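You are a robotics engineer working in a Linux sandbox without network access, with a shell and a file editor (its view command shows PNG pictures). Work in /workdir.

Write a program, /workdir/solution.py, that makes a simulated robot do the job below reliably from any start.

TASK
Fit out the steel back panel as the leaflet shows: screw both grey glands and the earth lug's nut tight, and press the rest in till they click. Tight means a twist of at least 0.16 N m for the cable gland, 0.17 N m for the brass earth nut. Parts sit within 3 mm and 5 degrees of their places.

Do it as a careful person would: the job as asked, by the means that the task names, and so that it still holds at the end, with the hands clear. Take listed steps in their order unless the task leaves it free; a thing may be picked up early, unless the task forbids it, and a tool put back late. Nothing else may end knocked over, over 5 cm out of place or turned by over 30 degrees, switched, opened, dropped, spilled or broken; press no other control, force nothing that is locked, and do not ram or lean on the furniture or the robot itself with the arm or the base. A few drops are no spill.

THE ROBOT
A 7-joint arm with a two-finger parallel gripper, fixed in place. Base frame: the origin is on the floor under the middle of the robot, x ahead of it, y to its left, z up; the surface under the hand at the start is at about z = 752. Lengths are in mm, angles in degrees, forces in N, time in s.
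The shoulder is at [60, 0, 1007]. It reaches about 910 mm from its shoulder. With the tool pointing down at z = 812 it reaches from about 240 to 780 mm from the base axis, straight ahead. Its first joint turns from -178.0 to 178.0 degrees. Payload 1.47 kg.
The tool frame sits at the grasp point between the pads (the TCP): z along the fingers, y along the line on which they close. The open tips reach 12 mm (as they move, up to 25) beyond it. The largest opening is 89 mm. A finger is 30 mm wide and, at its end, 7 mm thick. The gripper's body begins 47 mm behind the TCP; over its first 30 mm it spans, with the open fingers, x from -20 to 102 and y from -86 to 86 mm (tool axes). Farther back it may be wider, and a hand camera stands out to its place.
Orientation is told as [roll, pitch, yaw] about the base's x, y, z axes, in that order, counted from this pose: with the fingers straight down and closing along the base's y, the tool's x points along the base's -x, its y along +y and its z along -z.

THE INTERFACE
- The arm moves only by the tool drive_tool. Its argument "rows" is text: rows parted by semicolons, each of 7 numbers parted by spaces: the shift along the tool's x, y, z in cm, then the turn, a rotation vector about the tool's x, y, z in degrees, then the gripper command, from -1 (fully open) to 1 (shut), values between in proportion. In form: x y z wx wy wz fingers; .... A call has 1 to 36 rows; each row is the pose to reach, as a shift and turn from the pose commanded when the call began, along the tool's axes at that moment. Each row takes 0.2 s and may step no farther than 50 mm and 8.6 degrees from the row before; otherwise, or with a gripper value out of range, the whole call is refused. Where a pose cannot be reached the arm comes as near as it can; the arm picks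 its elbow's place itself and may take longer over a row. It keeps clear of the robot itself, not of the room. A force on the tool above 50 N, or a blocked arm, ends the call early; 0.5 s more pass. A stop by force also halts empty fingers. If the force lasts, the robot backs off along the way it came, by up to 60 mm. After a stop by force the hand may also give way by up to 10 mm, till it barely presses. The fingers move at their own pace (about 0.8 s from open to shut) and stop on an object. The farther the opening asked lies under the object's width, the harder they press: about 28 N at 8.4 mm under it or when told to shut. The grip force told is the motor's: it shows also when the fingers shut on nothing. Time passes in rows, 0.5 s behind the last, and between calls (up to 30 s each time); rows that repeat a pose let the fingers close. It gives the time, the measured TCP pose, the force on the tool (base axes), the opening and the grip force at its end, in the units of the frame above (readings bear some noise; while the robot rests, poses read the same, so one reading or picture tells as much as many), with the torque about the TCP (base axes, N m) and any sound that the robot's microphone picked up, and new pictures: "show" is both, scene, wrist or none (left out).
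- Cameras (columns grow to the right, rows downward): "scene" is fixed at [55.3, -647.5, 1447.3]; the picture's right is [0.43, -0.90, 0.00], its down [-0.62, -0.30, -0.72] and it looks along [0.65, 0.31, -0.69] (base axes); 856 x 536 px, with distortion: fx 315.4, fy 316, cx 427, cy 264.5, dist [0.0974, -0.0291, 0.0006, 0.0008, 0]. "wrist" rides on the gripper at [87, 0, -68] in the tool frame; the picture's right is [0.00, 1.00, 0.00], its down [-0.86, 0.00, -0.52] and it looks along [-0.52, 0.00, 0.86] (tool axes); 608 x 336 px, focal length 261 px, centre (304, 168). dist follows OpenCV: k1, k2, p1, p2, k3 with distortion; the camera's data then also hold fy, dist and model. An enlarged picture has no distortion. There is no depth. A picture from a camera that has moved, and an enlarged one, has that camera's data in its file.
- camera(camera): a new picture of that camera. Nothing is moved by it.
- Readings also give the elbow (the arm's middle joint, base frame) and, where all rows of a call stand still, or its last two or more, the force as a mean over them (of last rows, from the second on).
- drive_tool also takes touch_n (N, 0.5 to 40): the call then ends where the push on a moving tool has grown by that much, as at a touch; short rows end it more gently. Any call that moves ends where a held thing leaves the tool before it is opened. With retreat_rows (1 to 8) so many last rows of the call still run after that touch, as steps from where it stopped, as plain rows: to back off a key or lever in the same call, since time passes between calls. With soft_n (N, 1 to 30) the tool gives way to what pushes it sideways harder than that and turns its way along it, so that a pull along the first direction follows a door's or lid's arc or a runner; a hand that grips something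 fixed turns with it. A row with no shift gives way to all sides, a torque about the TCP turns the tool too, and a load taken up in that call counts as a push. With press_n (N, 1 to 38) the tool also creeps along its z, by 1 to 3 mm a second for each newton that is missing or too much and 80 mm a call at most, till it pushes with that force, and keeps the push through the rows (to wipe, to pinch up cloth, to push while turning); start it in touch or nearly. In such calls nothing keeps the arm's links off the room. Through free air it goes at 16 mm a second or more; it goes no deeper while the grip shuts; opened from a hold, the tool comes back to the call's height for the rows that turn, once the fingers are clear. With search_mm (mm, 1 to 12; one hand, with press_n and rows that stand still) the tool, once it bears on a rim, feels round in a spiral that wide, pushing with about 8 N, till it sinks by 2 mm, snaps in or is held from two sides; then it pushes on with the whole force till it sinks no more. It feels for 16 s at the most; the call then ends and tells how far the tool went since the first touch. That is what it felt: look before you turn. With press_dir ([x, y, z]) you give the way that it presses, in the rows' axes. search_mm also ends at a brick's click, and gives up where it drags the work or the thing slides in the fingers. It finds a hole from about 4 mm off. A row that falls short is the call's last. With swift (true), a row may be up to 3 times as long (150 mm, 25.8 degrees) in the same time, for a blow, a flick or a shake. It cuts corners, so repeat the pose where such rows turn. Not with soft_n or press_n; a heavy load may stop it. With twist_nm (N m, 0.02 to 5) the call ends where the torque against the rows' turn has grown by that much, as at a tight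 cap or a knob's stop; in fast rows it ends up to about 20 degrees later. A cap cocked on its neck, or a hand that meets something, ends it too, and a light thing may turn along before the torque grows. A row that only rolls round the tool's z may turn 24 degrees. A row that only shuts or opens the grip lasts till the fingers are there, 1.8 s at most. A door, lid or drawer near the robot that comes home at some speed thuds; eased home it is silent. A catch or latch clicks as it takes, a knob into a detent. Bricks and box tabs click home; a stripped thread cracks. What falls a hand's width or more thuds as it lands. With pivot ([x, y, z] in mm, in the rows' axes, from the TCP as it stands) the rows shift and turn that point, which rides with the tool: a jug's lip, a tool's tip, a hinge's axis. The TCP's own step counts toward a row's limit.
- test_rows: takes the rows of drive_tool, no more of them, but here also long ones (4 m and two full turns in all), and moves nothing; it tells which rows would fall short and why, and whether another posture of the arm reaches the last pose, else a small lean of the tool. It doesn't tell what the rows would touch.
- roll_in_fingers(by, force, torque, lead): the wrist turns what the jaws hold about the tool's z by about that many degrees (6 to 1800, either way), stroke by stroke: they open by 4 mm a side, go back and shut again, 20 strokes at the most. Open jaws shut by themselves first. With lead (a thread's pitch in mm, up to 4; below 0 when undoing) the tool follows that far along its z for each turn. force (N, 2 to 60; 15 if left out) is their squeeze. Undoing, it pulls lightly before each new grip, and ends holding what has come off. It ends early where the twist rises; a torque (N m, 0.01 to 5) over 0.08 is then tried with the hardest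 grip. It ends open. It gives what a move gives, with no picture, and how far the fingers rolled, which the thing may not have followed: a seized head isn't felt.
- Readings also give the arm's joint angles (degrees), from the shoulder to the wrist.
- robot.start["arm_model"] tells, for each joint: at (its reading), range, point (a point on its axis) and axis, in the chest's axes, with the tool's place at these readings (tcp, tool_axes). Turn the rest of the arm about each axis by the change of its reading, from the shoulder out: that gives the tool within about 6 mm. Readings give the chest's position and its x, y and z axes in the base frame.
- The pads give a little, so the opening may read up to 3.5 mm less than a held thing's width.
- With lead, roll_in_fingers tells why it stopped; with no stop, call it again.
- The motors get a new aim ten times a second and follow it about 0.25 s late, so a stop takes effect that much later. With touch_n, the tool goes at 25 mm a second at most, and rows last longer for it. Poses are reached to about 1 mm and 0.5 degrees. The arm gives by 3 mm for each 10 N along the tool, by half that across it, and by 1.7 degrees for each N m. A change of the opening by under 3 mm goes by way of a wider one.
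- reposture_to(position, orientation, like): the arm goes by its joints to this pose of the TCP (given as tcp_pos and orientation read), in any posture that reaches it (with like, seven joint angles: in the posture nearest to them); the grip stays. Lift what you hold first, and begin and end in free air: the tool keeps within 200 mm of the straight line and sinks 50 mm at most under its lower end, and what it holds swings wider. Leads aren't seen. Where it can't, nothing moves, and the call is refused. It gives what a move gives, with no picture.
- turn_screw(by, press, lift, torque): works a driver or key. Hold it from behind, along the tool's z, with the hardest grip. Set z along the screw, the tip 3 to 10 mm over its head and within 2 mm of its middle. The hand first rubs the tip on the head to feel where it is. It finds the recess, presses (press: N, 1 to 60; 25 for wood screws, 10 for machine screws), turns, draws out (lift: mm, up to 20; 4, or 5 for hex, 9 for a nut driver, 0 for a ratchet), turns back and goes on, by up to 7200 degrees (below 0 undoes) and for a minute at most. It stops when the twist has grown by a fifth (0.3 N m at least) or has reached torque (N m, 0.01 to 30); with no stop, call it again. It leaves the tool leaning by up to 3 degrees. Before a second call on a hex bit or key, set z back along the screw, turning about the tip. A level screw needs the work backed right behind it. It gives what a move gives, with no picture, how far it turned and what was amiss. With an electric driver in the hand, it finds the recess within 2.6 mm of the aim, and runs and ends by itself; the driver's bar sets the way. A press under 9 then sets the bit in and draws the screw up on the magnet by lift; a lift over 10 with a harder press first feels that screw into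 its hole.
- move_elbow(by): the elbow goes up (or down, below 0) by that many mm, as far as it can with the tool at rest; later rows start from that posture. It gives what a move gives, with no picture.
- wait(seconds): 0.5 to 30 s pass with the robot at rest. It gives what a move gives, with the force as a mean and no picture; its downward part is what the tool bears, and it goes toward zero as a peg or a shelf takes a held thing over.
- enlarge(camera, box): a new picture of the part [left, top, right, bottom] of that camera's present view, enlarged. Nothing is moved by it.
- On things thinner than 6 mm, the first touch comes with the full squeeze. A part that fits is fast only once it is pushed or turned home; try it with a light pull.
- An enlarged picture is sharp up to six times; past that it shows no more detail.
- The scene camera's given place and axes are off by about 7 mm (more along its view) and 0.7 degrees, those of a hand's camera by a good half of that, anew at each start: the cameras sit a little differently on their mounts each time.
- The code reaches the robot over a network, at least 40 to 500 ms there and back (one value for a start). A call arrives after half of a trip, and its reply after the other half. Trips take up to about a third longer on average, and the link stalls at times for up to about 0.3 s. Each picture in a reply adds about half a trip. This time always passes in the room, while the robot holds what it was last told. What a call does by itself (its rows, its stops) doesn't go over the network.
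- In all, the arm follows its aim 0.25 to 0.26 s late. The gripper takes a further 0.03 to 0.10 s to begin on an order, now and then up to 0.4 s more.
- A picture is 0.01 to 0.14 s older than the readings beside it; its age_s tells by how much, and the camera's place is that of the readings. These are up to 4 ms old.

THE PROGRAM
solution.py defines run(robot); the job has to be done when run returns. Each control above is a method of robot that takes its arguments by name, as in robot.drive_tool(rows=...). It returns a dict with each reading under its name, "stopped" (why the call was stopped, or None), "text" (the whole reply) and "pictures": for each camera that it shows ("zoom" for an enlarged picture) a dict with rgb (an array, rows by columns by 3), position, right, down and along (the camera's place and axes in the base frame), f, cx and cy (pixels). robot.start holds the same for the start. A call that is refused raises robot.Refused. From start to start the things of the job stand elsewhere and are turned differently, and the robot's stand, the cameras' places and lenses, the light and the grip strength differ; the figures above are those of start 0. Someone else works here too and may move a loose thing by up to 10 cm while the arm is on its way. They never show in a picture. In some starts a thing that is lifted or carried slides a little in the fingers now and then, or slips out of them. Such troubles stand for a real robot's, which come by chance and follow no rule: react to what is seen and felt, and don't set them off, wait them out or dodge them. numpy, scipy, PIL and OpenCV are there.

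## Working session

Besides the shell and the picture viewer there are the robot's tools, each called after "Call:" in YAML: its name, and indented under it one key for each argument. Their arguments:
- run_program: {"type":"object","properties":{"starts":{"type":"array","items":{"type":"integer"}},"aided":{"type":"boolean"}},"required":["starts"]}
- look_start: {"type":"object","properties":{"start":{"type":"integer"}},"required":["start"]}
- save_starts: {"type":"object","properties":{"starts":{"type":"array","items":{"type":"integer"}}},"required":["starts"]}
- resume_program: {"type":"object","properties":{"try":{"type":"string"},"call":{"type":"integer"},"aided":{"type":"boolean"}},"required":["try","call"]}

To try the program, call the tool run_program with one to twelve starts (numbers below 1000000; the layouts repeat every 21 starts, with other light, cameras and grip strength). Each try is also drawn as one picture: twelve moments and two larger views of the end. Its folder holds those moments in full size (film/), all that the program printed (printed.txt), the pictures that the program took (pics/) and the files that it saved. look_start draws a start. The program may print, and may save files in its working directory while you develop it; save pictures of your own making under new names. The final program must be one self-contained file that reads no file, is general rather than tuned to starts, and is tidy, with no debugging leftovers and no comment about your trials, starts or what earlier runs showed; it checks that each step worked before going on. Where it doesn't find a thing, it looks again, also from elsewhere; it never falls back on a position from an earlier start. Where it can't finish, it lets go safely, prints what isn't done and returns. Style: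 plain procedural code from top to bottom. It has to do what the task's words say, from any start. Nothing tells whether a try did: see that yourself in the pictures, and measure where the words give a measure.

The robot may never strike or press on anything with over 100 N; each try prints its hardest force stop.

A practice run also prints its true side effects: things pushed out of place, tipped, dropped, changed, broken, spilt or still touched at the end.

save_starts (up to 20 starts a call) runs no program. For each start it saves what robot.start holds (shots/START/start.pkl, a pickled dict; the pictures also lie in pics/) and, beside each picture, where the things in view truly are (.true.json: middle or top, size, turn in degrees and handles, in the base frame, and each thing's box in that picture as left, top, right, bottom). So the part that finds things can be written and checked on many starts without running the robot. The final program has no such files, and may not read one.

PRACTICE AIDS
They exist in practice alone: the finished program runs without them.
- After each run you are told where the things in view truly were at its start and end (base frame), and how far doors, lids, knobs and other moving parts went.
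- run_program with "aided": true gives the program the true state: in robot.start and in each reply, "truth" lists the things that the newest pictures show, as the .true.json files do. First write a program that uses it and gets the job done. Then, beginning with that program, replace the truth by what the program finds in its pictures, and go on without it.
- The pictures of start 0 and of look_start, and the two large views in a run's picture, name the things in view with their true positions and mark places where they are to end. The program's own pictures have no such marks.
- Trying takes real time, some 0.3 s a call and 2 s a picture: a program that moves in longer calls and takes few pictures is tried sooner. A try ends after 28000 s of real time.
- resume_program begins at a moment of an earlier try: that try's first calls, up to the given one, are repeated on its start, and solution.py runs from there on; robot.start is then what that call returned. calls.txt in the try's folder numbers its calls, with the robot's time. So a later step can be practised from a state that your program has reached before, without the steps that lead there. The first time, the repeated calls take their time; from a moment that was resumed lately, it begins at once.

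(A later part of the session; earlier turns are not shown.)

```bash
cd /workdir && cat src/a_head.py src/b_arm.py src/c_world.py
```

```text
"""Fits out the steel back panel in the leaflet's order."""
from copy import deepcopy
from itertools import product
from types import SimpleNamespace

import cv2
import numpy as np
from scipy import ndimage
from scipy.optimize import least_squares
from scipy.spatial import ConvexHull
from scipy.spatial.transform import Rotation

S = SimpleNamespace()  # what is known about the robot and the bench
X, Y, Z = np.eye(3)

# The robot.
DOWN = np.diag([-1.0, 1.0, -1.0])  # the tool's axes at orientation [0, 0, 0]
FULL_OPENING = 89.0
JOINT_LOW = np.array([-170, -72, -1, 16, -115, -40, -166])
JOINT_HIGH = np.array([170, 110, 1, 166, 115, 165, 166])
CAMERA_AT = np.array([87.0, 0.0, -68.0])  # the hand camera in the tool frame
CAMERA_AXES = np.array([[0, 1, 0], [-0.8561, 0, -0.5168], [-0.5168, 0, 0.8561]]).T
FOCAL, WIDTH, HEIGHT = 261.1, 608, 336

# The workplace, in the bench frame: u along the panel, v towards the wall, h above the mat.
PANEL_TOP, BOARD_TOP, NEST_FLOOR, STUD_TOP, LUG_SHEET = 30.0, 15.0, 3.0, 45.5, 1.2
# The leaflet's steps in their order: part, u, v.
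PLACES = [("gland", 112, -62), ("gland", 48, -62), ("grommet", -15, -62), ("grommet", -65, -62),
          ("grommet", -115, -62), ("clip", 130, 0), ("clip", 75, 0), ("clip", 20, 0), ("grille", -70, 52),
          ("green lamp", 40, 62), ("red lamp", 95, 62), ("lug", -131, 0), ("nut", -155, 0),
          ("buffer", 168, 83), ("buffer", -168, 83), ("buffer", 168, -83), ("buffer", -168, -83)]
THREADS = {"gland": (1.5, 0.3, 1050), "nut": (1.0, 0.22, 2130)}  # lead, torque, degrees till it bears
SLACK = 150  # the degrees by which the nut is undone to free the lug
# The panel's holes: u, v, width.
HOLES = np.array([[112, -62, 19], [48, -62, 19], [-15, -62, 19], [-65, -62, 19], [-115, -62, 19],
                  [130, 0, 10], [75, 0, 10], [20, 0, 10], [95, 62, 15], [40, 62, 15],
                  [168, -83, 9], [-168, -83, 9], [168, 83, 9], [-168, 83, 9]], float)
# The round nests in the two parts boards: u, v, width.
NESTS = np.array([[-260, 30, 22], [-260, -30, 22], [-260, -90, 22], [260, 35, 22], [320, 35, 22],
                  [260, -30, 17.5], [315, -30, 17.5],
                  [-315, -35, 11], [-370, -35, 11], [-315, -90, 11], [-370, -90, 11]])
# Fixed shapes, later ones over earlier ones: u from, u to, v from, v to, h.
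MAT = (-590, 590, -222, 455, 0)
JIG = [(-210, 210, -117, 117, 8), (-190, 190, -105, 105, PANEL_TOP),
       (-212, -182, 24, 56, 46), (182, 212, 24, 56, 46), (-158, -152, -3, 3, 46),
       (-112, -28, 30, 74, 8)]
BOARDS = [(-400, -230, -125, 125, BOARD_TOP), (230, 400, -125, 125, BOARD_TOP)]
LUG_REST = (257, 313, 80, 110, 23)
POCKETS = [(-378, -292, 62, 108, NEST_FLOOR)] + [(u - 7, u + 7, -95, -85, NEST_FLOOR) for u in (260, 315, 370)]
ROOM = [(-900, -640, -222, 600, 140), (640, 900, -222, 600, 140), (-900, -760, 100, 600, 320),
        (760, 900, 100, 600, 320), (-900, 900, 455, 600, 2000)]
LEAFLET_SIZE, BIN_SIZE = (426, 193, 270), (152, 236, 128)  # width, depth, height
LEAFLET_LEAN = 30.0
STATIONS = [(-420, -140), (-140, -140), (140, -140), (420, -140), (480, 70), (200, 70), (-200, 70), (-480, 70),
            (-380, 270), (0, 200), (380, 270)]  # where the survey looks
SURVEY_OFFSETS = [(0, 0), (0, 0), (70, -40), (0, 0), (-70, 40), (0, 0)]  # for the looks of one step
MAP_CORNER, MAP_SHAPE = np.array([-900, -320]), (860, 1801)  # height maps have 1 mm cells
MARGINS = (2, 3, 5, 10)  # side room for the hand, from the least that will do to plenty
SKEWS = [(10, 0, 0), (-10, 0, 0), (0, 0, 20), (0, 0, -20), (16, 0, 0), (-16, 0, 0)]  # for parts hard to get at
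SLIDES = [(0, 0, 0), (4, 0, 0), (-4, 0, 0), (0, 4, 0), (0, -4, 0), (3, 7, 0), (-3, 7, 0),
          (0, 0, 12), (0, 0, -12)]  # how a part may have moved between the pads: along x, along z, in pitch
STAND_OFF = 62.0  # how far back the hand waits, and looks, before it takes a part
CLEAR_FIT, FAINT_FIT = 0.33, 0.12  # scores of a fit: beyond doubt, and the least that may be a part


# ---------------------------------------------------------------- geometry

def unit(v):
    v = np.asarray(v, float)
    return v / np.maximum(np.linalg.norm(v, axis=-1, keepdims=True), 1e-9)


def turn(axis, degrees):
    """The matrix (or matrices) of a turn about an axis."""
    vector = unit(axis) * np.asarray(degrees, float)[..., None]
    return Rotation.from_rotvec(vector, degrees=True).as_matrix()


def angle(a, b):
    return np.degrees(np.arccos(np.clip(np.sum(unit(a) * unit(b), -1), -1, 1)))


def swing(a, b):
    """The smallest turn that takes the direction a to the direction b."""
    axis = np.cross(a, b)
    if np.linalg.norm(axis) < 1e-7:
        axis = np.cross(a, X if abs(unit(a)[0]) < 0.9 else Y)
    return turn(axis, angle(a, b))


def plumb(R):
    """A tool's axes with the fingers set straight down."""
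    return swing(R[:, 2], -Z) @ R


def turn_between(a, b):
    return np.degrees(Rotation.from_matrix(np.swapaxes(a, -1, -2) @ b).magnitude())


def azimuth(p):
    """The bearing of a point from the arm's first joint."""
    p = np.asarray(p)
    return np.degrees(np.arctan2(p[..., 1] - S.shoulder[1], p[..., 0] - S.shoulder[0]))


def on_bench(u, v, h=0.0):
    """Bench frame (u along the panel, v towards the wall, h above the mat) to base frame."""
    return S.origin + np.stack(np.broadcast_arrays(u, v, h), -1) @ S.axes.T


def to_bench(p):
    return (np.asarray(p) - S.origin) @ S.axes


# ---------------------------------------------------------------- the arm

def forward(q):
    """Tool poses, joint axes and points on them, for rows of joint angles."""
    model = S.robot.start["arm_model"]
    R = np.tile(np.array(S.robot.start["chest axes"]).T, (len(q), 1, 1))
    t = np.tile(np.array(S.robot.start["chest position"]), (len(q), 1))
    axes, points = [], []
    for j, (axis, point) in enumerate(zip(unit(model["axis"]), np.array(model["point"]))):
        axes.append(R @ axis)
        points.append(R @ point + t)
        R = R @ turn(axis, q[:, j] - model["at"][j])
        t = points[-1] - R @ point
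    return (R @ np.array(model["tcp"]) + t, R @ np.array(model["tool_axes"]).T,
            np.stack(axes, 1), np.stack(points, 1))


def inverse(p, R, seed=None):
    """Joint angles with the elbow up for tool poses, and which of them are safely in reach."""
    p, R = np.reshape(p, (-1, 3)), np.reshape(R, (-1, 3, 3))
    q = np.tile([0.0, 15, 0, 100, 0, 65, 0], (len(p), 1))
    q[:, 0] = azimuth(p - 240 * R[:, :, 2])
    q[:, 6] = (q[:, 0] - np.degrees(np.arctan2(-R[:, 0, 1], R[:, 1, 1]))) % 360 - 180
    if seed is not None:
        q[:] = seed
        q[:, 2] = 0
    free = [0, 1, 3, 4, 5, 6]
    for _ in range(30):
        at, axes_at, axes, points = forward(q)
        miss = np.hstack([(p - at) / 300,
                          Rotation.from_matrix(R @ axes_at.transpose(0, 2, 1)).as_rotvec()])
        if np.abs(miss).max() < 1e-4:
            break
        J = np.concatenate([np.cross(axes, at[:, None] - points) / 300, axes], 2)[:, free]
        step = np.linalg.solve(J @ J.transpose(0, 2, 1) + 5e-4 * np.eye(6), J @ miss[..., None])[..., 0]
        q[:, free] += np.degrees(step / np.maximum(1, np.abs(step).max(1, keepdims=True) / 0.5))
    if seed is None:
        q[:, 6] = (q[:, 6] + 180) % 360 - 180
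    inside = np.all((q >= JOINT_LOW) & (q <= JOINT_HIGH), 1)
    return q, inside & (np.abs(miss).max(1) < 2e-3)


def tip_reach(opening):
    """How far the finger tips stand beyond the TCP."""
    return np.sqrt(55.4 ** 2 - (opening / 2 - 8.5) ** 2) - 30.1


def take(reply, aim=None):
    """Keeps a reply's readings, and the pose that the arm is now told to hold."""
    S.reply = reply
    S.p = np.array(reply["tcp_pos"], float)
    S.R = Rotation.from_euler("xyz", reply["orientation"], degrees=True).as_matrix() @ DOWN
    close = aim and np.linalg.norm(aim[0] - S.p) < 3 and turn_between(aim[1], S.R) < 1.5
    S.aim = aim if close and not reply["stopped"] else (S.p, S.R)
    S.heard += [told[6:].strip() for told in reply["text"].splitlines() if told.startswith("heard:")]
    return reply


def follow(poses, **options):
    """Drives the tool through poses, one a row. False where the arm was stopped."""
    for first in range(0, len(poses), 36):
        p0, R0 = S.aim
        batch = poses[first:first + 36]
        rows = [np.r_[R0.T @ (p - p0) / 10, Rotation.from_matrix(R0.T @ R).as_rotvec(degrees=True),
                      1 - 2 * S.opening / FULL_OPENING] for p, R in batch]
        text = "; ".join(" ".join(f"{value:.4f}" for value in row) for row in rows)
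        if take(S.robot.drive_tool(rows=text, **options), batch[-1])["stopped"]:
            return False
    return True


def line(start, end, step=45.0):
    """Poses along a straight way, at most a step apart."""
    vector = Rotation.from_matrix(start[1].T @ end[1]).as_rotvec()
    count = int(max(1, np.ceil(np.linalg.norm(end[0] - start[0]) / step),
                    np.ceil(np.degrees(np.linalg.norm(vector)) / 8)))
    return [(start[0] + (end[0] - start[0]) * k / count,
             start[1] @ Rotation.from_rotvec(vector * k / count).as_matrix())
            for k in range(1, count + 1)]


def shift(by, step=45.0, **options):
    """Moves the tool straight by a vector."""
    return follow(line(S.aim, (S.aim[0] + by, S.aim[1]), step), **options)


def settle_at(p, R):
    """Brings the measured pose to the one asked for, as near as the joints allow."""
    for tolerance in (0.4, 0.5, 0.6, 0.7, 0.8):
        if np.linalg.norm(p - S.p) < tolerance and turn_between(R, S.R) < 0.6:
            break
        goal = (S.aim[0] + 0.7 * (p - S.p), R @ S.R.T @ S.aim[1])
        if not follow(line(S.aim, goal, 10) + [goal]):
            break


def set_fingers(opening):
    if opening != S.opening:
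        S.opening = min(opening, FULL_OPENING)
        follow([S.aim] * 3)


def reposture(q):
    """Goes to a posture by the joints; where the robot plans no such move, by rows along the same way."""
    places, axes = forward(np.linspace(S.reply["joint angles"], q, 25))[:2]
    orientation = Rotation.from_matrix(axes[-1] @ DOWN).as_euler("xyz", degrees=True)
    try:
        reply = S.robot.reposture_to(position=places[-1].tolist(), orientation=orientation.tolist(), like=q.tolist())
    except S.robot.Refused:
        dev_log("REFUSED", np.round(S.reply["joint angles"]), q.round())  # DEV
        poses = [S.aim, *zip(places[1:], axes[1:])]
        return follow([pose for ends in zip(poses, poses[1:]) for pose in line(*ends, 30)])
    return not take(reply, (places[-1], axes[-1]))["stopped"]


# ---------------------------------------------------------------- what stands in the way

def cells(uv):
    """Columns and rows of bench places in a height map."""
    return np.clip(np.rint(uv[..., :2] - MAP_CORNER), 0, np.array(MAP_SHAPE[::-1]) - 1).astype(np.int32)


def height_at(heights, uv):
    column, row = np.moveaxis(cells(np.asarray(uv)), -1, 0)
    return heights[row, column]


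def draw_ground():
    """The height map of all that is fixed."""
    heights = np.zeros(MAP_SHAPE, np.float32)
    for u0, u1, v0, v1, h in JIG + BOARDS + [LUG_REST] + POCKETS + ROOM:
        cv2.rectangle(heights, *cells(np.array([[u0, v0], [u1, v1]])).tolist(), float(h), -1)
    for holes, floor in ((NESTS, NEST_FLOOR), (HOLES, JIG[0][4])):
        for u, v, width in holes:
            cv2.circle(heights, cells(np.array([u, v])).tolist(), int(width / 2), floor, -1)
    return heights


def map_places(origin, yaw):
    """Every cell's place along and behind a front edge, given by its middle and its turn."""
    v, u = np.indices(MAP_SHAPE, np.float32) + (MAP_CORNER - origin)[::-1, None, None].astype(np.float32)
    cos, sin = np.cos(np.radians(yaw)), np.sin(np.radians(yaw))
    return u * cos + v * sin, v * cos - u * sin


def draw_part(heights, part):
    for points in outline_of(part):
        hull = cv2.convexHull(cells(points))
        left, top, width, height = cv2.boundingRect(hull)
        patch = heights[top:top + height, left:left + width]
        cover = cv2.fillConvexPoly(np.zeros_like(patch), hull - [left, top], float(points[:, 2].max()))
        np.maximum(patch, cover, out=patch)


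def grow(heights, margin):
    return cv2.dilate(heights, cv2.getStructuringElement(cv2.MORPH_ELLIPSE, (2 * margin + 1,) * 2))


def update_world(target=None):
    """Height maps of all but a target part (what is known exactly, all, and that grown), and one for travel."""
    others = [part for part in S.parts if part.solid and part is not target]
    S.exact = np.maximum(S.ground, S.furniture)
    for part in others:
        if part.kind:
            draw_part(S.exact, part)
    S.heights = S.exact.copy()
    for part in others:
        if not part.kind:
            draw_part(S.heights, part)
    S.grown = [grow(S.heights, margin) for margin in MARGINS]
    S.room = S.heights.copy()
    if target is not None:
        draw_part(S.room, target)
    S.room = grow(S.room, MARGINS[-1])


def outline_of(part):
    """A part's convex pieces in the bench frame; a wide post while its pose isn't known."""
    if part.kind:
        return [to_bench(part.p + piece @ part.R.T) for piece in KINDS[part.kind].pieces]
    return [to_bench(part.p) + ring(60 if part.width > 45 else 21, 22)]


def box_points(xs, ys, zs, spacing):
    """Points all over the faces of a box."""
    grid = np.stack(np.meshgrid(*[np.linspace(a, b, int(np.ceil(abs(b - a) / spacing)) + 1)
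                                  for a, b in (xs, ys, zs)], indexing="ij"), -1)
    inner = np.zeros(grid.shape[:3], bool)
    inner[1:-1, 1:-1, 1:-1] = True
    return grid[~inner]


def hand_points(opening):
    """Points on the fingers and on the rest of the hand, in the tool frame."""
    y, z = opening / 2, tip_reach(opening)
    finger = np.vstack([box_points((-15, 15), (y, y + 7), (z - 12, z), 3.5),
                        box_points((-15, 15), (y, y + 7), (z - 38, z - 16), 7),
                        box_points((-8, 8), (y + 12.5, y + 12.5), (z - 42, z - 8), 5)])
    link = np.vstack([box_points((-13, 13), (min(y + out, 86),) * 2, (z - back - 12, z - back), 13)
                      for out, back in ((14, 42), (26, 50), (38, 59), (49, 67))])
    body = np.vstack([link, link * [1, -1, 1], box_points((-20, 30), (-51, 51), (-90, -47), 15),
                      box_points((-38, 38), (-45, 45), (-240, -100), 20),
                      box_points((-55, -31), (-17, 17), (-117, -81), 12),
                      box_points((45, 110), (-35, 35), (-105, -60), 15)])
    return np.vstack([finger, finger * [1, -1, 1]]), body


def gap(p, R, points, heights):
    """For each pose, the least height of points in the tool frame over a height map."""
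    least = np.empty(len(p))
    for first in range(0, len(p), 200):
        batch = slice(first, first + 200)
        places = to_bench(p[batch])[:, None] + points @ (R[batch].transpose(0, 2, 1) @ S.axes)
        least[batch] = (places[..., 2] - height_at(heights, places)).min(1)
    return least


def in_sight(points, eyes):
    """Whether nothing in the height map stands between points and eyes."""
    start = to_bench(points)
    way = unit(to_bench(eyes) - start)
    steps = np.array([1.5, 3, 5, 8, 12, 17, 24, 33, 45, 60, 85, 120, 160])
    places = start[..., None, :] + way[..., None, :] * steps[:, None]
    return (places[..., 2] > height_at(S.exact, places)).all(-1)


def arm_clear(q):
    """Whether the wrist and the forearm stay off the room, for rows of joint angles."""
    joints = to_bench(forward(q)[3])
    middles = np.stack([joints[:, 6], joints[:, 5], 0.7 * joints[:, 5] + 0.3 * joints[:, 3]], 1)
    places = middles[:, :, None] + np.vstack([ring(62, -25, 10), ring(35, -62, 6)])
    return (places[..., 2] > height_at(S.room, places)).all((1, 2))


def hand_clear(p, R, above=12.0):
    """Whether the hand as it is now, with what it holds, has room to pass through poses."""
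    fingers, body = hand_points(S.opening if S.held is None else S.reply["opening"])
    if S.held is not None:
        fingers = np.vstack([fingers, S.held.p + KINDS[S.held.kind].points @ S.held.R.T])
    return (gap(p, R, fingers[::3], S.room) > above) & (gap(p, R, body, S.room) > 4)


def passable(q0, q1, here=None):
    """Whether the way between two postures is clear; the hand may leave a cramped pose here."""
    way = np.linspace(q0, q1, int(np.abs(q1 - q0)[:6].max() / 1.5 + abs(q1 - q0)[6] / 10) + 2)
    p, R = forward(way)[:2]
    clear = hand_clear(p, R) & arm_clear(way)
    if here:
        clear |= (np.linalg.norm(p - here[0], axis=1) + 3 * turn_between(R, here[1]) < 25) & (p[:, 2] > p[0, 2] - 1)
    return clear.all()


def ways_out(p, R, q, here=None):
    """Postures above and beside a pose that are reached from it in the clear, each with its cost."""
    inward = unit((S.shoulder - p) * [1, 1, 0])
    sides = [0 * Z, 50 * inward, -60 * inward, -70 * S.axes[:, 1], 140 * inward]
    offsets = np.array([rise * Z + side for rise in (25, 60, 120, 200, 300) for side in sides])
    over, fine = inverse(p + offsets, np.tile(R, (len(offsets), 1, 1)))
    costs = np.linalg.norm(offsets * [0.6, 0.6, 1], axis=1)
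    return [(0, q)] + [(cost, stop) for cost, stop in zip(costs[fine], over[fine]) if passable(q, stop, here)]


def travel(p, R):
    """Goes to a pose in free air by the joints, by the lowest clear way."""
    (goal,), (reachable,) = inverse(p, R)
    start, here = np.array(S.reply["joint angles"]), (S.p, S.R)
    if not reachable:
        return False
    stops = [start, goal]
    if not passable(start, goal, here):
        pairs = product(ways_out(*here, start, here), ways_out(p, R, goal))
        pairs = sorted(pairs, key=lambda ends: ends[0][0] + ends[1][0])
        stops = next(([start, a, b, goal] for (_, a), (_, b) in pairs if passable(a, b, here)), None)
    if stops is None:
        dev_log("NO WAY", to_bench(S.p).round(), to_bench(p).round())  # DEV
        return False
    for a, b in zip(stops, stops[1:]):
        if a is b:
            continue
        for q in np.linspace(a, b, int(np.abs(b - a)[:6].max() / 65) + 2)[1:]:
            if not reposture(q):
                dev_log("TRAVEL STOP", to_bench(S.p).round(), S.reply["stopped"])  # DEV
                return False
    return np.linalg.norm(S.p - p) < 15 and turn_between(S.R, R) < 5 and follow([(p, R)])
```

```bash
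cd /workdir && cat src/d_camera.py src/e_parts.py src/f_survey.py
```

```text
# ---------------------------------------------------------------- the hand camera

def corrected(picture, mount):
    """A picture whose camera data are put right by the mount's shift and turn."""
    axes = Rotation.from_matrix(np.array([picture[k] for k in ("right", "down", "along")]).T).as_matrix()
    return SimpleNamespace(given=picture, rgb=picture.get("rgb"), f=picture["f"],
                           centre=np.array([picture["cx"], picture["cy"]]) - 0.5,
                           at=picture["position"] + axes @ mount[:3],
                           axes=axes @ Rotation.from_rotvec(mount[3:], degrees=True).as_matrix())


def camera_at(p, R):
    """The hand camera as it would stand at a tool pose."""
    right, down, along = (R @ CAMERA_AXES).T
    return corrected(dict(position=p + R @ CAMERA_AT, right=right, down=down, along=along,
                          f=FOCAL, cx=WIDTH / 2, cy=HEIGHT / 2), S.mount)


def project(view, points):
    local = (points - view.at) @ view.axes
    return view.centre + view.f * local[..., :2] / np.maximum(local[..., 2:], 1)


def rays(view, pixels):
    flat = (np.asarray(pixels, float) - view.centre) / view.f
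    return np.concatenate([flat, np.ones_like(flat[..., :1])], -1) @ view.axes.T


def hit_level(view, pixels, z):
    """Where the rays through pixels meet a level plane."""
    way = rays(view, pixels)
    return view.at + way * (z - view.at[2]) / np.minimum(way[..., 2:], -0.02)


def sample(image, pixels, border=0):
    """An image's values at an array (rows by columns by 2) of pixel places."""
    return cv2.remap(image, np.clip(pixels, -9, 2000).astype(np.float32), None, cv2.INTER_LINEAR,
                     borderValue=(border,) * 4)


def zoom(times, pixel):
    """An enlarged picture round a pixel of the hand camera's present view."""
    half = np.array([WIDTH, HEIGHT]) / 2 / np.clip(times, 1, 6)
    middle = np.clip(pixel, half, [WIDTH, HEIGHT] - half)
    box = [int(round(edge)) for edge in np.r_[middle - half, middle + half]]
    return corrected(S.robot.enlarge(camera="wrist", box=box)["pictures"]["zoom"], S.mount)


def zoom_on(point, span):
    """An enlarged picture of a point, about span mm high."""
    view = camera_at(S.p, S.R)
    depth = (point - view.at) @ view.axes[:, 2]
    return zoom(HEIGHT * depth / (FOCAL * span), project(view, point))


def view_pose(eye, target, yaw, row=101):
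    """The tool pose with the camera at eye and the target in the given row of its picture."""
    R = turn(Z, yaw) @ DOWN
    R = swing(R @ CAMERA_AXES @ [0, (row - HEIGHT / 2) / FOCAL, 1], target - eye) @ R
    return eye - R @ CAMERA_AT, R


def viewpoints(target, count, distance=195, slants=(42, 54, 28), variety=0.0):
    """Tool poses from which the hand camera sees a point from well apart.

    Earlier slants are liked better; variety is the weight given to turning the tool differently.
    """
    poses, eyes, costs = [], [], []
    for bearing in range(0, 360, 20):
        for rank, slant in enumerate(slants):
            eye = target + distance * turn(Z, bearing) @ turn(Y, slant) @ Z
            for spin in (0, -50, 50, -110, 110, 180):
                poses.append(view_pose(eye, target, bearing + 180 + spin, 140))
                eyes.append(eye)
                costs.append(7 * rank + abs(spin) / 10)
    p, R, eyes = np.array([pose[0] for pose in poses]), np.array([pose[1] for pose in poses]), np.array(eyes)
    q, usable = inverse(p, R)
    usable &= hand_clear(p, R, 20) & arm_clear(q)
    hidden = 15 * ~in_sight(target - 8 * Z, eyes) + 100 * ~in_sight(target + 8 * Z, eyes)
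    costs = np.array(costs) + hidden + 1000 * ~usable
    apart, now, chosen = np.full(len(p), 60 + 200 * variety), np.array(S.reply["joint angles"]), []
    for _ in range(count):
        best = np.argmin(costs - apart + np.abs(q - now).sum(1) / 25)
        if usable[best]:
            chosen.append((p[best], R[best]))
        turned = turn_between(R, R[best]) / 2 + angle(R[:, :, 2], R[best, :, 2])
        apart, now = np.minimum(apart, angle(eyes - target, eyes[best] - target) + variety * turned), q[best]
    return chosen


# ---------------------------------------------------------------- finding the panel

def dark_spots(view):
    """Pixel places and areas of small dark spots on a bright ground."""
    grey = view.rgb.mean(2).astype(np.float32)
    ground = cv2.morphologyEx(grey, cv2.MORPH_CLOSE, np.ones((21, 21), np.uint8))
    _, _, stats, middles = cv2.connectedComponentsWithStats(
        ((grey < 0.68 * ground) & (ground > 90)).astype(np.uint8))
    width, height, area = stats[:, 2:].T
    keep = (area >= 5) & (area < 300) & (area > 0.6 * width * height)
    keep &= np.maximum(width, height) < 2.2 * np.minimum(width, height)
    return middles[keep], area[keep]


def match_panel(view):
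    """Sets the bench frame from the panel's holes, if the picture shows their pattern."""
    pixels, areas = dark_spots(view)
    if len(pixels) < 8:
        return False
    level = view.at[2] - 480
    seen = hit_level(view, pixels, level)
    widths = 2 * np.sqrt(areas / np.pi) * ((seen - view.at) @ view.axes[:, 2]) / view.f
    spots, holes = seen[:, 0] + 1j * seen[:, 1], HOLES[:, 0] + 1j * HOLES[:, 1]
    one, other = np.nonzero(~np.eye(len(spots), dtype=bool))
    best = (0, None)
    for a, b in ((0, 2), (1, 3), (2, 4), (0, 4), (1, 8), (3, 9)):
        factor = (spots[one] - spots[other]) / (holes[a] - holes[b])
        fits = (np.abs(np.abs(factor) - 1) < 0.25) & (widths[one] > 11) & (widths[other] > 9)
        placed = spots[one][fits, None] + factor[fits, None] * (holes - holes[a])
        gaps = np.abs(placed[..., None] - spots)
        scores = np.clip(1.5 - gaps.min(2) / 4, 0, 1).sum(1)
        if len(scores) and scores.max() > best[0]:
            best = (scores.max(), gaps[scores.argmax()])
    if best[0] < 8.5:
        return False
    used = best[1].min(1) < 5
    (factor, middle), *_ = np.linalg.lstsq(np.c_[holes[used], np.ones(used.sum())],
                                           spots[best[1].argmin(1)[used]], rcond=None)
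    top = view.at + (np.array([middle.real, middle.imag, level]) - view.at) / abs(factor)
    S.origin, S.axes = top - PANEL_TOP * Z, turn(Z, np.degrees(np.angle(factor)))
    return True


def pattern_shift(view):
    """How far along u and v the panel's holes show from where they are expected."""
    u, v = np.meshgrid(np.arange(-215.0, 216), np.arange(-130.0, 131))
    grey = sample(view.rgb, project(view, on_bench(u, v, PANEL_TOP))).mean(2).astype(np.float32)
    ground = cv2.morphologyEx(grey, cv2.MORPH_CLOSE, np.ones((27, 27), np.uint8))
    pattern = sum(np.hypot(u - a, v - b) < width / 2 for a, b, width in HOLES)[30:-30, 30:-30]
    match = cv2.matchTemplate((ground - grey) / (ground + 30), np.float32(pattern), cv2.TM_CCORR)
    return np.array(cv2.minMaxLoc(match)[3]) - 30


def hole_pixels(view, slack):
    """Which of the panel's holes a picture shows clearly, and at which pixels."""
    found = []
    for k, (u, v, width) in enumerate(HOLES + [*pattern_shift(view), 0]):
        half = width / 2 + slack
        du, dv = np.meshgrid(*[np.arange(-half, half, 0.3)] * 2)
        patch = sample(view.rgb, project(view, on_bench(u + du, v + dv, PANEL_TOP))).mean(2)
        rim = np.r_[patch[0], patch[-1], patch[:, 0], patch[:, -1]]
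        ground, floor = np.median(rim), np.percentile(patch, 4)
        dark = np.clip((0.8 - (patch - floor) / max(ground - floor, 1)) / 0.5, 0, 1)
        area = dark.sum() * 0.3 ** 2 / (np.pi * width ** 2 / 4)
        if rim.min() > 0.72 * ground and floor < 0.5 * ground and 0.75 < area < 1.35:
            middle = on_bench(u + np.average(du, weights=dark), v + np.average(dv, weights=dark), PANEL_TOP)
            found.append((k, project(view, middle)))
    return found


def calibrate(views):
    """Fits the camera's mount and the bench frame to the holes; returns the mean miss in mm."""
    def misses(x):
        axes, out = turn(Z, x[9]), [0.01 * x[:3], 0.1 * x[3:6]]
        for view, found in zip(views, seen):
            holes = np.c_[HOLES[[k for k, _ in found], :2], np.zeros(len(found))] @ axes.T + x[6:9]
            pixels = np.reshape([pixel for _, pixel in found], (-1, 2))
            out.append((hit_level(corrected(view.given, x[:6]), pixels, x[8]) - holes)[:, :2].ravel())
        return np.concatenate(out)

    for slack in (9, 6, 5):
        seen = [hole_pixels(corrected(view.given, S.mount), slack) for view in views]
        if sum(len(found) >= 3 for found in seen) < 6:
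            return np.inf
        yaw = np.degrees(np.arctan2(S.axes[1, 0], S.axes[0, 0]))
        fit = least_squares(misses, np.r_[S.mount, S.origin + PANEL_TOP * Z, yaw], loss="soft_l1", f_scale=0.3)
        S.mount, S.origin, S.axes = fit.x[:6], fit.x[6:9] - PANEL_TOP * Z, turn(Z, fit.x[9])
    return np.abs(fit.fun[6:]).mean()


def bench_yaw():
    """The tool's yaw at which the hand camera stands on the wall's side."""
    return np.degrees(np.arctan2(S.axes[1, 1], S.axes[0, 1])) + 180


def locate_panel():
    """Looks round from high up for the panel, then measures it and the camera's mount."""
    first = azimuth(S.p) / 2
    for bearing in first + np.array([0, -35, 35, -70, 70, 0, -15, 15, -105, 105]):
        eye = S.shoulder + turn(Z, bearing) @ [500, 0, 250]
        if not reposture(inverse(*view_pose(eye, eye - Z, bearing + 180, 125))[0][0]):
            continue
        set_fingers(FULL_OPENING)
        if not match_panel(zoom(1, [0, 0])):
            continue
        views = []
        for u, count, distance in ((0, 3, 360), (-80, 3, 220), (80, 3, 220)):
            middle = on_bench(u, -10, PANEL_TOP)
            for pose in viewpoints(middle, count, distance, (30, 12), 1.0):
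                if travel(*pose):
                    views.append(zoom_on(middle, 230))
        dev_cal(views)  # DEV
        if calibrate(views) < 0.4:
            return True
    return False


def overview(stations):
    """Two wide pictures from each station, given as the bench place that it looks at."""
    views = []
    for u, v in stations:
        target, eye = on_bench(u, v), on_bench(u, v, 490)
        out = (eye - S.shoulder) * [1, 1, 0]
        eye += unit(out) * np.clip(np.linalg.norm(out), 340, 600) - out
        if travel(*view_pose(eye, target, bench_yaw())):
            views += [zoom(1.66, [column, 0]) for column in (0, WIDTH)]
    return views


# ---------------------------------------------------------------- the parts' shapes
# A part's frame has its origin at the tip of the stem and z up along it.

def ring(radius, z, sides=32):
    turns = np.arange(sides) * 2 * np.pi / sides
    return np.c_[radius * np.cos(turns), radius * np.sin(turns), np.full(sides, float(z))]


def oblong(length, width, z):
    return np.array([[x * length / 2, y * width / 2, z] for x, y in ((1, 1), (-1, 1), (-1, -1), (1, -1))])


def lathe(*profile, sides=32):
    """The corners of a round or six-sided piece, from (radius, z) pairs."""
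    return np.vstack([ring(radius, z, sides) for radius, z in profile])


def slab(*profile):
    """The corners of a four-sided piece, from (length, width, z) triples."""
    return np.vstack([oblong(*level) for level in profile])


def shape(colour, pieces, bare=(), marks=(), **facts):
    """A kind of part from convex pieces. Bare pieces lack its colour; marks are loops on its faces."""
    lines, planes = [], []
    for k, corners in enumerate([*pieces, *bare]):
        hull = ConvexHull(corners)
        planes.append(np.unique(hull.equations.round(6), axis=0))
        for face, (triangle, others) in enumerate(zip(hull.simplices, hull.neighbors)):
            for corner, other in enumerate(others):
                normals = hull.equations[[face, other], :3]
                if face < other and angle(*normals) > 1:
                    lines.append((*corners[np.delete(triangle, corner)], *normals,
                                  angle(*normals) > 22, k < len(pieces)))
    for loop, normal in marks:
        lines += [(a, b, normal, normal, True, False) for a, b in zip(loop, np.roll(loop, 1, 0))]
    samples = []
    for a, b, *rest in lines:
        length = np.linalg.norm(b - a)
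        count = int(np.ceil(length / 3))
        samples += [(a + (b - a) * (k + 0.5) / count, unit(b - a), length / count, *rest) for k in range(count)]
    names = ("at", "along", "length", "one", "other", "crease", "coloured")
    edges = SimpleNamespace(**{name: np.array(values) for name, values in zip(names, zip(*samples))})
    points = np.vstack([*pieces, *bare])
    return SimpleNamespace(colour=colour, pieces=[*pieces, *bare], edges=edges, planes=planes,
                           points=np.vstack([points, edges.at[::4]]), middle=(points.min(0) + points.max(0)) / 2,
                           girth=0.7 * np.ptp(points, axis=0).sum(), **facts)


def lamp(colour):
    return shape(colour, [lathe((11.4, 9.2), (11.4, 19.4)), lathe((9.3, 19.4), (9.3, 24.6), (5.8, 28.7))],
                 bare=[lathe((6, 0), (7.8, 2), (7.8, 9.2))],
                 period=0, seat=9.2, rests=(0, 90, 180), holds=[(9.2, 19.4, 22.8, 0, 0)])


TUNNEL = np.array([[11.9, 5, 10.3], [11.9, -5, 10.3], [11.9, -5, 19.3], [11.9, 5, 19.3]])  # a clip's opening
LUG_EYE = -24.0 * X  # the middle of the lug's ring, from its sleeve
# period: the turn after which a part looks the same (0 if it is round).
# seat: z of the shoulder that comes to rest on the panel.
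# rests: the tilts at which it stays where it is put down.
# holds: bands for the pads, as z from, z to, width, the turn of the closing line from y, and the
# breadth of the flat that a pad meets. A part is seated by its first hold.
KINDS = {
    "gland": shape("white", [lathe((8.8, 0), (9.8, 1.2), (9.8, 7.8)), lathe((15.6, 7.8), (15.6, 13.8), sides=6),
                             lathe((10.5, 13.8), (10.5, 16.6)), lathe((14.5, 16.6), (14.5, 28.7), sides=6),
                             lathe((12.4, 28.7), (11.5, 32.6), (8.2, 35.7))],
                   marks=[(ring(5, 35.7, 16), Z)],
                   period=60, seat=7.8, rests=(0, 92, 180), holds=[(16.6, 28.7, 25.2, 30, 14), (16.6, 28.7, 29, 0, 0)]),
    "grommet": shape("blue", [lathe((8, 0), (9.9, 2.3), (9.9, 6.4)), lathe((15, 6.4), (15, 15.4)),
                              lathe((10.8, 15.4), (10.8, 18.3)), lathe((8.2, 18.3), (8.2, 22)),
                              lathe((5.3, 22), (5.3, 25))],
                     period=0, seat=6.4, rests=(0, 48, 90, 180), holds=[(6.4, 15.4, 30, 0, 0)]),
    "clip": shape("white", [slab((9.4, 5.4, 0), (12, 8, 1.3), (12, 8, 7.2)),
                            slab((23.8, 15.8, 7.2), (23.8, 15.8, 21.5))],
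                  marks=[(TUNNEL, X), (TUNNEL * [-1, 1, 1], -X)],
                  period=180, seat=7.2, rests=(0, 90, 180), holds=[(7.2, 21.5, 16, 0, 24), (7.2, 21.5, 24, 90, 16)]),
    "grille": shape("black", [slab((80, 40, 0), (83, 43, 2), (83, 43, 7)), slab((94, 54, 7), (94, 54, 17))],
                    period=180, seat=7, rests=(0, 90, 180), holds=[(7, 17, 54, 0, 94)]),
    "green lamp": lamp("green"),
    "red lamp": lamp("red"),
    "lug": shape("sleeve", [slab((21.6, 9, 0), (24, 11.4, 1.2), (24, 11.4, 7.6), (21.6, 9, 8.8))],
                 bare=[lathe((7.3, 0), (7.3, 1.2)) + LUG_EYE],
                 marks=[(ring(3.7, 1.2, 16) + LUG_EYE, Z), (oblong(25, 4, 8.8), Z)],
                 period=360, seat=0, rests=(0,), holds=[(0, 8.8, 12, 0, 20), (0, 8.8, 12, 180, 20)]),
    "nut": shape("brass", [lathe((6.6, 0), (6.6, 9.8)), lathe((11.6, 9.8), (11.6, 19))],
                 marks=[(ring(3.6, 19, 16), Z), (ring(3.6, 0, 16), -Z)],
                 period=0, seat=9.8, rests=(0, 90, 180), holds=[(9.8, 19, 23.8, 0, 0)]),
    "buffer": shape("black", [lathe((3, 0), (4.7, 2.5), (4.7, 7.5)), lathe((13, 7.5), (13, 16.3), (11.4, 20.2))],
                    period=0, seat=7.5, rests=(0, 42, 90, 180), holds=[(7.5, 16.3, 26, 0, 0)]),
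}


# ---------------------------------------------------------------- colours

def ramp(value, zero, one):
    return np.clip((value - zero) / (one - zero), 0, 1)


def on_level(views, images, points):
    """What each view's image shows at an array of points; NaN outside its picture."""
    return np.array([sample(np.float32(image), project(view, points), np.nan)
                     for view, image in zip(views, images)])


def white_balance(views):
    """Gains for red, green and blue that take the cast out, judged by the plywood boards."""
    u, v = np.meshgrid(np.r_[-390:-290:10, 340:390:10], np.r_[-10:50:10])
    wood = on_level(views, [view.rgb for view in views], on_bench(u, v, BOARD_TOP))
    return np.float32([1.09, 1, 0.79] / np.nanmedian(wood / (wood[..., 1:2] + 1), (0, 1, 2)))


def colours(view, blur=0.8):
    """How much each pixel looks like each material, from 0 to 1."""
    r, g, b = np.moveaxis(cv2.GaussianBlur(view.rgb * S.balance, None, blur) + 2, 2, 0)
    red, blue = r / g, b / g
    mat = ramp(red, 0.85, 0.75) * ramp(blue, 0.66, 0.72) * ramp(blue, 1.05, 0.95)
    wood = ramp(red, 0.95, 1.02) * ramp(blue, 0.62, 0.7) * ramp(blue, 0.9, 0.84)
    known = np.r_[g[mat > 0.5], g[wood > 0.5] / 1.75]
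    light = g / (np.median(known) if len(known) > 3000 else 100)
    plain = ramp(red, 0.74, 0.9) * ramp(red, 1.35, 1.15) * ramp(blue, 0.82, 0.92) * ramp(blue, 1.4, 1.2)
    maps = dict(black=plain * ramp(light, 1.0, 0.75), white=plain * ramp(light, 0.6, 0.9),
                blue=ramp(blue, 1.15, 1.5), red=ramp(red, 1.35, 1.8),
                green=ramp(blue, 0.74, 0.62) * ramp(red, 0.8, 0.65),
                brass=ramp(blue, 0.66, 0.52) * ramp(red, 0.6, 0.78) * ramp(red, 1.8, 1.5),
                sleeve=ramp(blue, 0.68, 0.55) * ramp(red, 1.25, 1.1))
    return {colour: likeness.astype(np.float16) for colour, likeness in maps.items()}


# ---------------------------------------------------------------- the survey

def find_front_edge(seen, places, width, ends, u_range):
    """Middle, turn and clearness of a box's front edge, from its colour on the mat's level."""
    along, side = np.linspace(6 - width / 2, width / 2 - 6, 24), np.linspace(6, 60, 10)
    inner, outer = (np.concatenate([along + 1j * inset] + [end * (width / 2 - inset) + 1j * side for end in ends])
                    for inset in (4, -4))
    u, v = (a.ravel() for a in np.meshgrid(np.arange(*u_range, 4), np.arange(150, 330, 3)))
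    found = []
    for yaw in range(-20, 21):
        scores = 0
        for spots, sign in ((inner, 1), (outer, -1)):
            at = (u + 1j * v - complex(*places[0, 0]))[:, None] + np.exp(1j * np.radians(yaw)) * spots
            index = np.array([at.imag, at.real]) / (places[0, 1, 0] - places[0, 0, 0])
            scores = scores + sign * ndimage.map_coordinates(seen, index, order=1).mean(1)
        best = scores.argmax()
        found.append((np.array([u[best], v[best]]), yaw, scores[best]))
    return max(found, key=lambda edge: edge[2])


def place_furniture(views, maps):
    """Puts the leaflet and the bin into the height map; False, with the map unchanged, where one isn't made out."""
    places = np.stack(np.meshgrid(np.arange(-600.0, 600, 3), np.arange(100.0, 440, 3)), -1)
    points = on_bench(places[..., 0], places[..., 1], 1)
    white, yellow = (np.nan_to_num(np.fmin.reduce(on_level(views, images, points)))
                     for images in ([m["white"] for m in maps], [m["brass"] + m["white"] for m in maps]))
    leaflet = find_front_edge(white, places, LEAFLET_SIZE[0], (-1, 1), (-140, 140))
    box = find_front_edge(yellow, places, BIN_SIZE[0], (-1,), (380, 540))
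    dev_log("furniture", np.round(leaflet[0]), leaflet[1], round(leaflet[2], 2), box[0], box[1], round(box[2], 2))  # DEV
    if min(leaflet[2], box[2]) < 0.3:
        return False
    along, behind = map_places(*leaflet[:2])
    slope = np.minimum((behind + 5) / np.tan(np.radians(LEAFLET_LEAN)), LEAFLET_SIZE[2])
    S.furniture = np.float32(np.where((np.abs(along) < LEAFLET_SIZE[0] / 2 + 4) & (behind > -5), slope, 0))
    along, behind = map_places(*box[:2])
    S.furniture[(along > -BIN_SIZE[0] / 2 - 10) & (behind > -20)] = BIN_SIZE[2]
    return True


def loose_part(colour, p, score, width, sure):
    """A place that may hold a part. Its kind and pose come with a close look, which makes it fresh.

    The hand keeps off a solid one. Where a sure one proves empty, something has been moved.
    """
    return SimpleNamespace(colour=colour, kind=None, p=p, R=None, score=score, width=width, solid=score > 0.45,
                           sure=sure, fresh=False, steady=False, seated=False)


def spot_parts(views, maps):
    """Places on the bench that show a part's colour, the clearest first."""
    step = 2.0
    places = np.stack(np.meshgrid(np.arange(MAT[0] + 10, MAT[1] - 10, step), np.arange(MAT[2], MAT[3], step)), -1)
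    ground = height_at(S.ground, places)
    points = on_bench(places[..., 0], places[..., 1], np.where(ndimage.maximum_filter(ground, 5) > 7, 22.0, 15.0))
    free = ndimage.maximum_filter(np.maximum(99 * height_at(S.furniture, places), ground), 3) < 20
    free &= np.any(np.abs(places) > [JIG[1][1], JIG[1][3]], -1)
    hollow = ndimage.maximum_filter(ground == NEST_FLOOR, 3)
    spots = []
    for colour in ("black", "white", "blue", "red", "green", "brass"):
        seen = np.sort(on_level(views, [m[colour] for m in maps], points), 0)
        rank = np.isfinite(seen).sum(0) // (5 if colour == "white" else 2)  # glare shows in some views only
        shown = np.nan_to_num(np.take_along_axis(seen, rank[None], 0)[0]) * free
        weight = 1 - 0.9 * (hollow & (colour == "black"))
        score = ndimage.gaussian_filter(shown * weight, 7 / step) / ndimage.gaussian_filter(weight, 7 / step)
        inside = ndimage.distance_transform_edt(ndimage.binary_closing(shown > 0.4, iterations=2)) * step
        score += 0.02 * ndimage.gaussian_filter(inside, 3)
        peaks = np.argwhere((score == ndimage.maximum_filter(score, 11)) & (score > 0.08) & free)
        if colour == "white":
            score -= 3 * np.maximum(ndimage.gaussian_filter(shown, 30 / step) - 0.14, 0)
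        for peak in sorted(map(tuple, peaks), key=lambda peak: -inside[peak]):
            if all(spot.colour != colour or np.linalg.norm(spot.p - points[peak]) > 0.8 * spot.width for spot in spots):
                width = max(2 * inside[peak], 20)
                spots.append(loose_part(colour, points[peak], score[peak], width, score[peak] > 0.8))
    return sorted(spots, key=lambda spot: -spot.score)


def spot_changes(before, views, known, colour):
    """Places away from the known ones where something has come to lie, taken for parts of a colour."""
    step = 2.0
    places = np.stack(np.meshgrid(np.arange(MAT[0] + 10, MAT[1] - 10, step), np.arange(MAT[2], MAT[3], step)), -1)
    points = on_bench(places[..., 0], places[..., 1], ndimage.grey_closing(height_at(S.ground, places), 12) + 10)
    total, count = np.zeros((2, *places.shape[:2]))
    for old in before:
        new = min(views, key=lambda view: np.linalg.norm(view.at - old.at) + np.linalg.norm(view.centre - old.centre))
        a, b = on_level([old, new], [old.rgb, new.rgb], points) + 20
        seen = np.isfinite(a + b).all(2) & (np.linalg.norm(new.at - old.at) < 8)
        if seen.any():
            b *= np.median(a[seen] / b[seen], 0)
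            total[seen] += ramp(np.abs(a - b)[seen].max(1) / (a + b)[seen].max(1), 0.025, 0.11)
            count += seen
    taken = S.furniture.copy()
    for part in known:
        draw_part(taken, part)
    change = total / np.maximum(count, 1) * (height_at(grow(taken, 4), places) == 0)
    score = ndimage.gaussian_filter(change, 6 / step)
    peaks = np.argwhere((score == ndimage.maximum_filter(score, 21)) & (score > 0.35))
    score = np.where(score > 0.6, 1 + score, 0.6 * score)  # faint changes are mostly shadows
    return [loose_part(colour, points[peak], score[peak], 40, False) for peak in map(tuple, peaks)]
```

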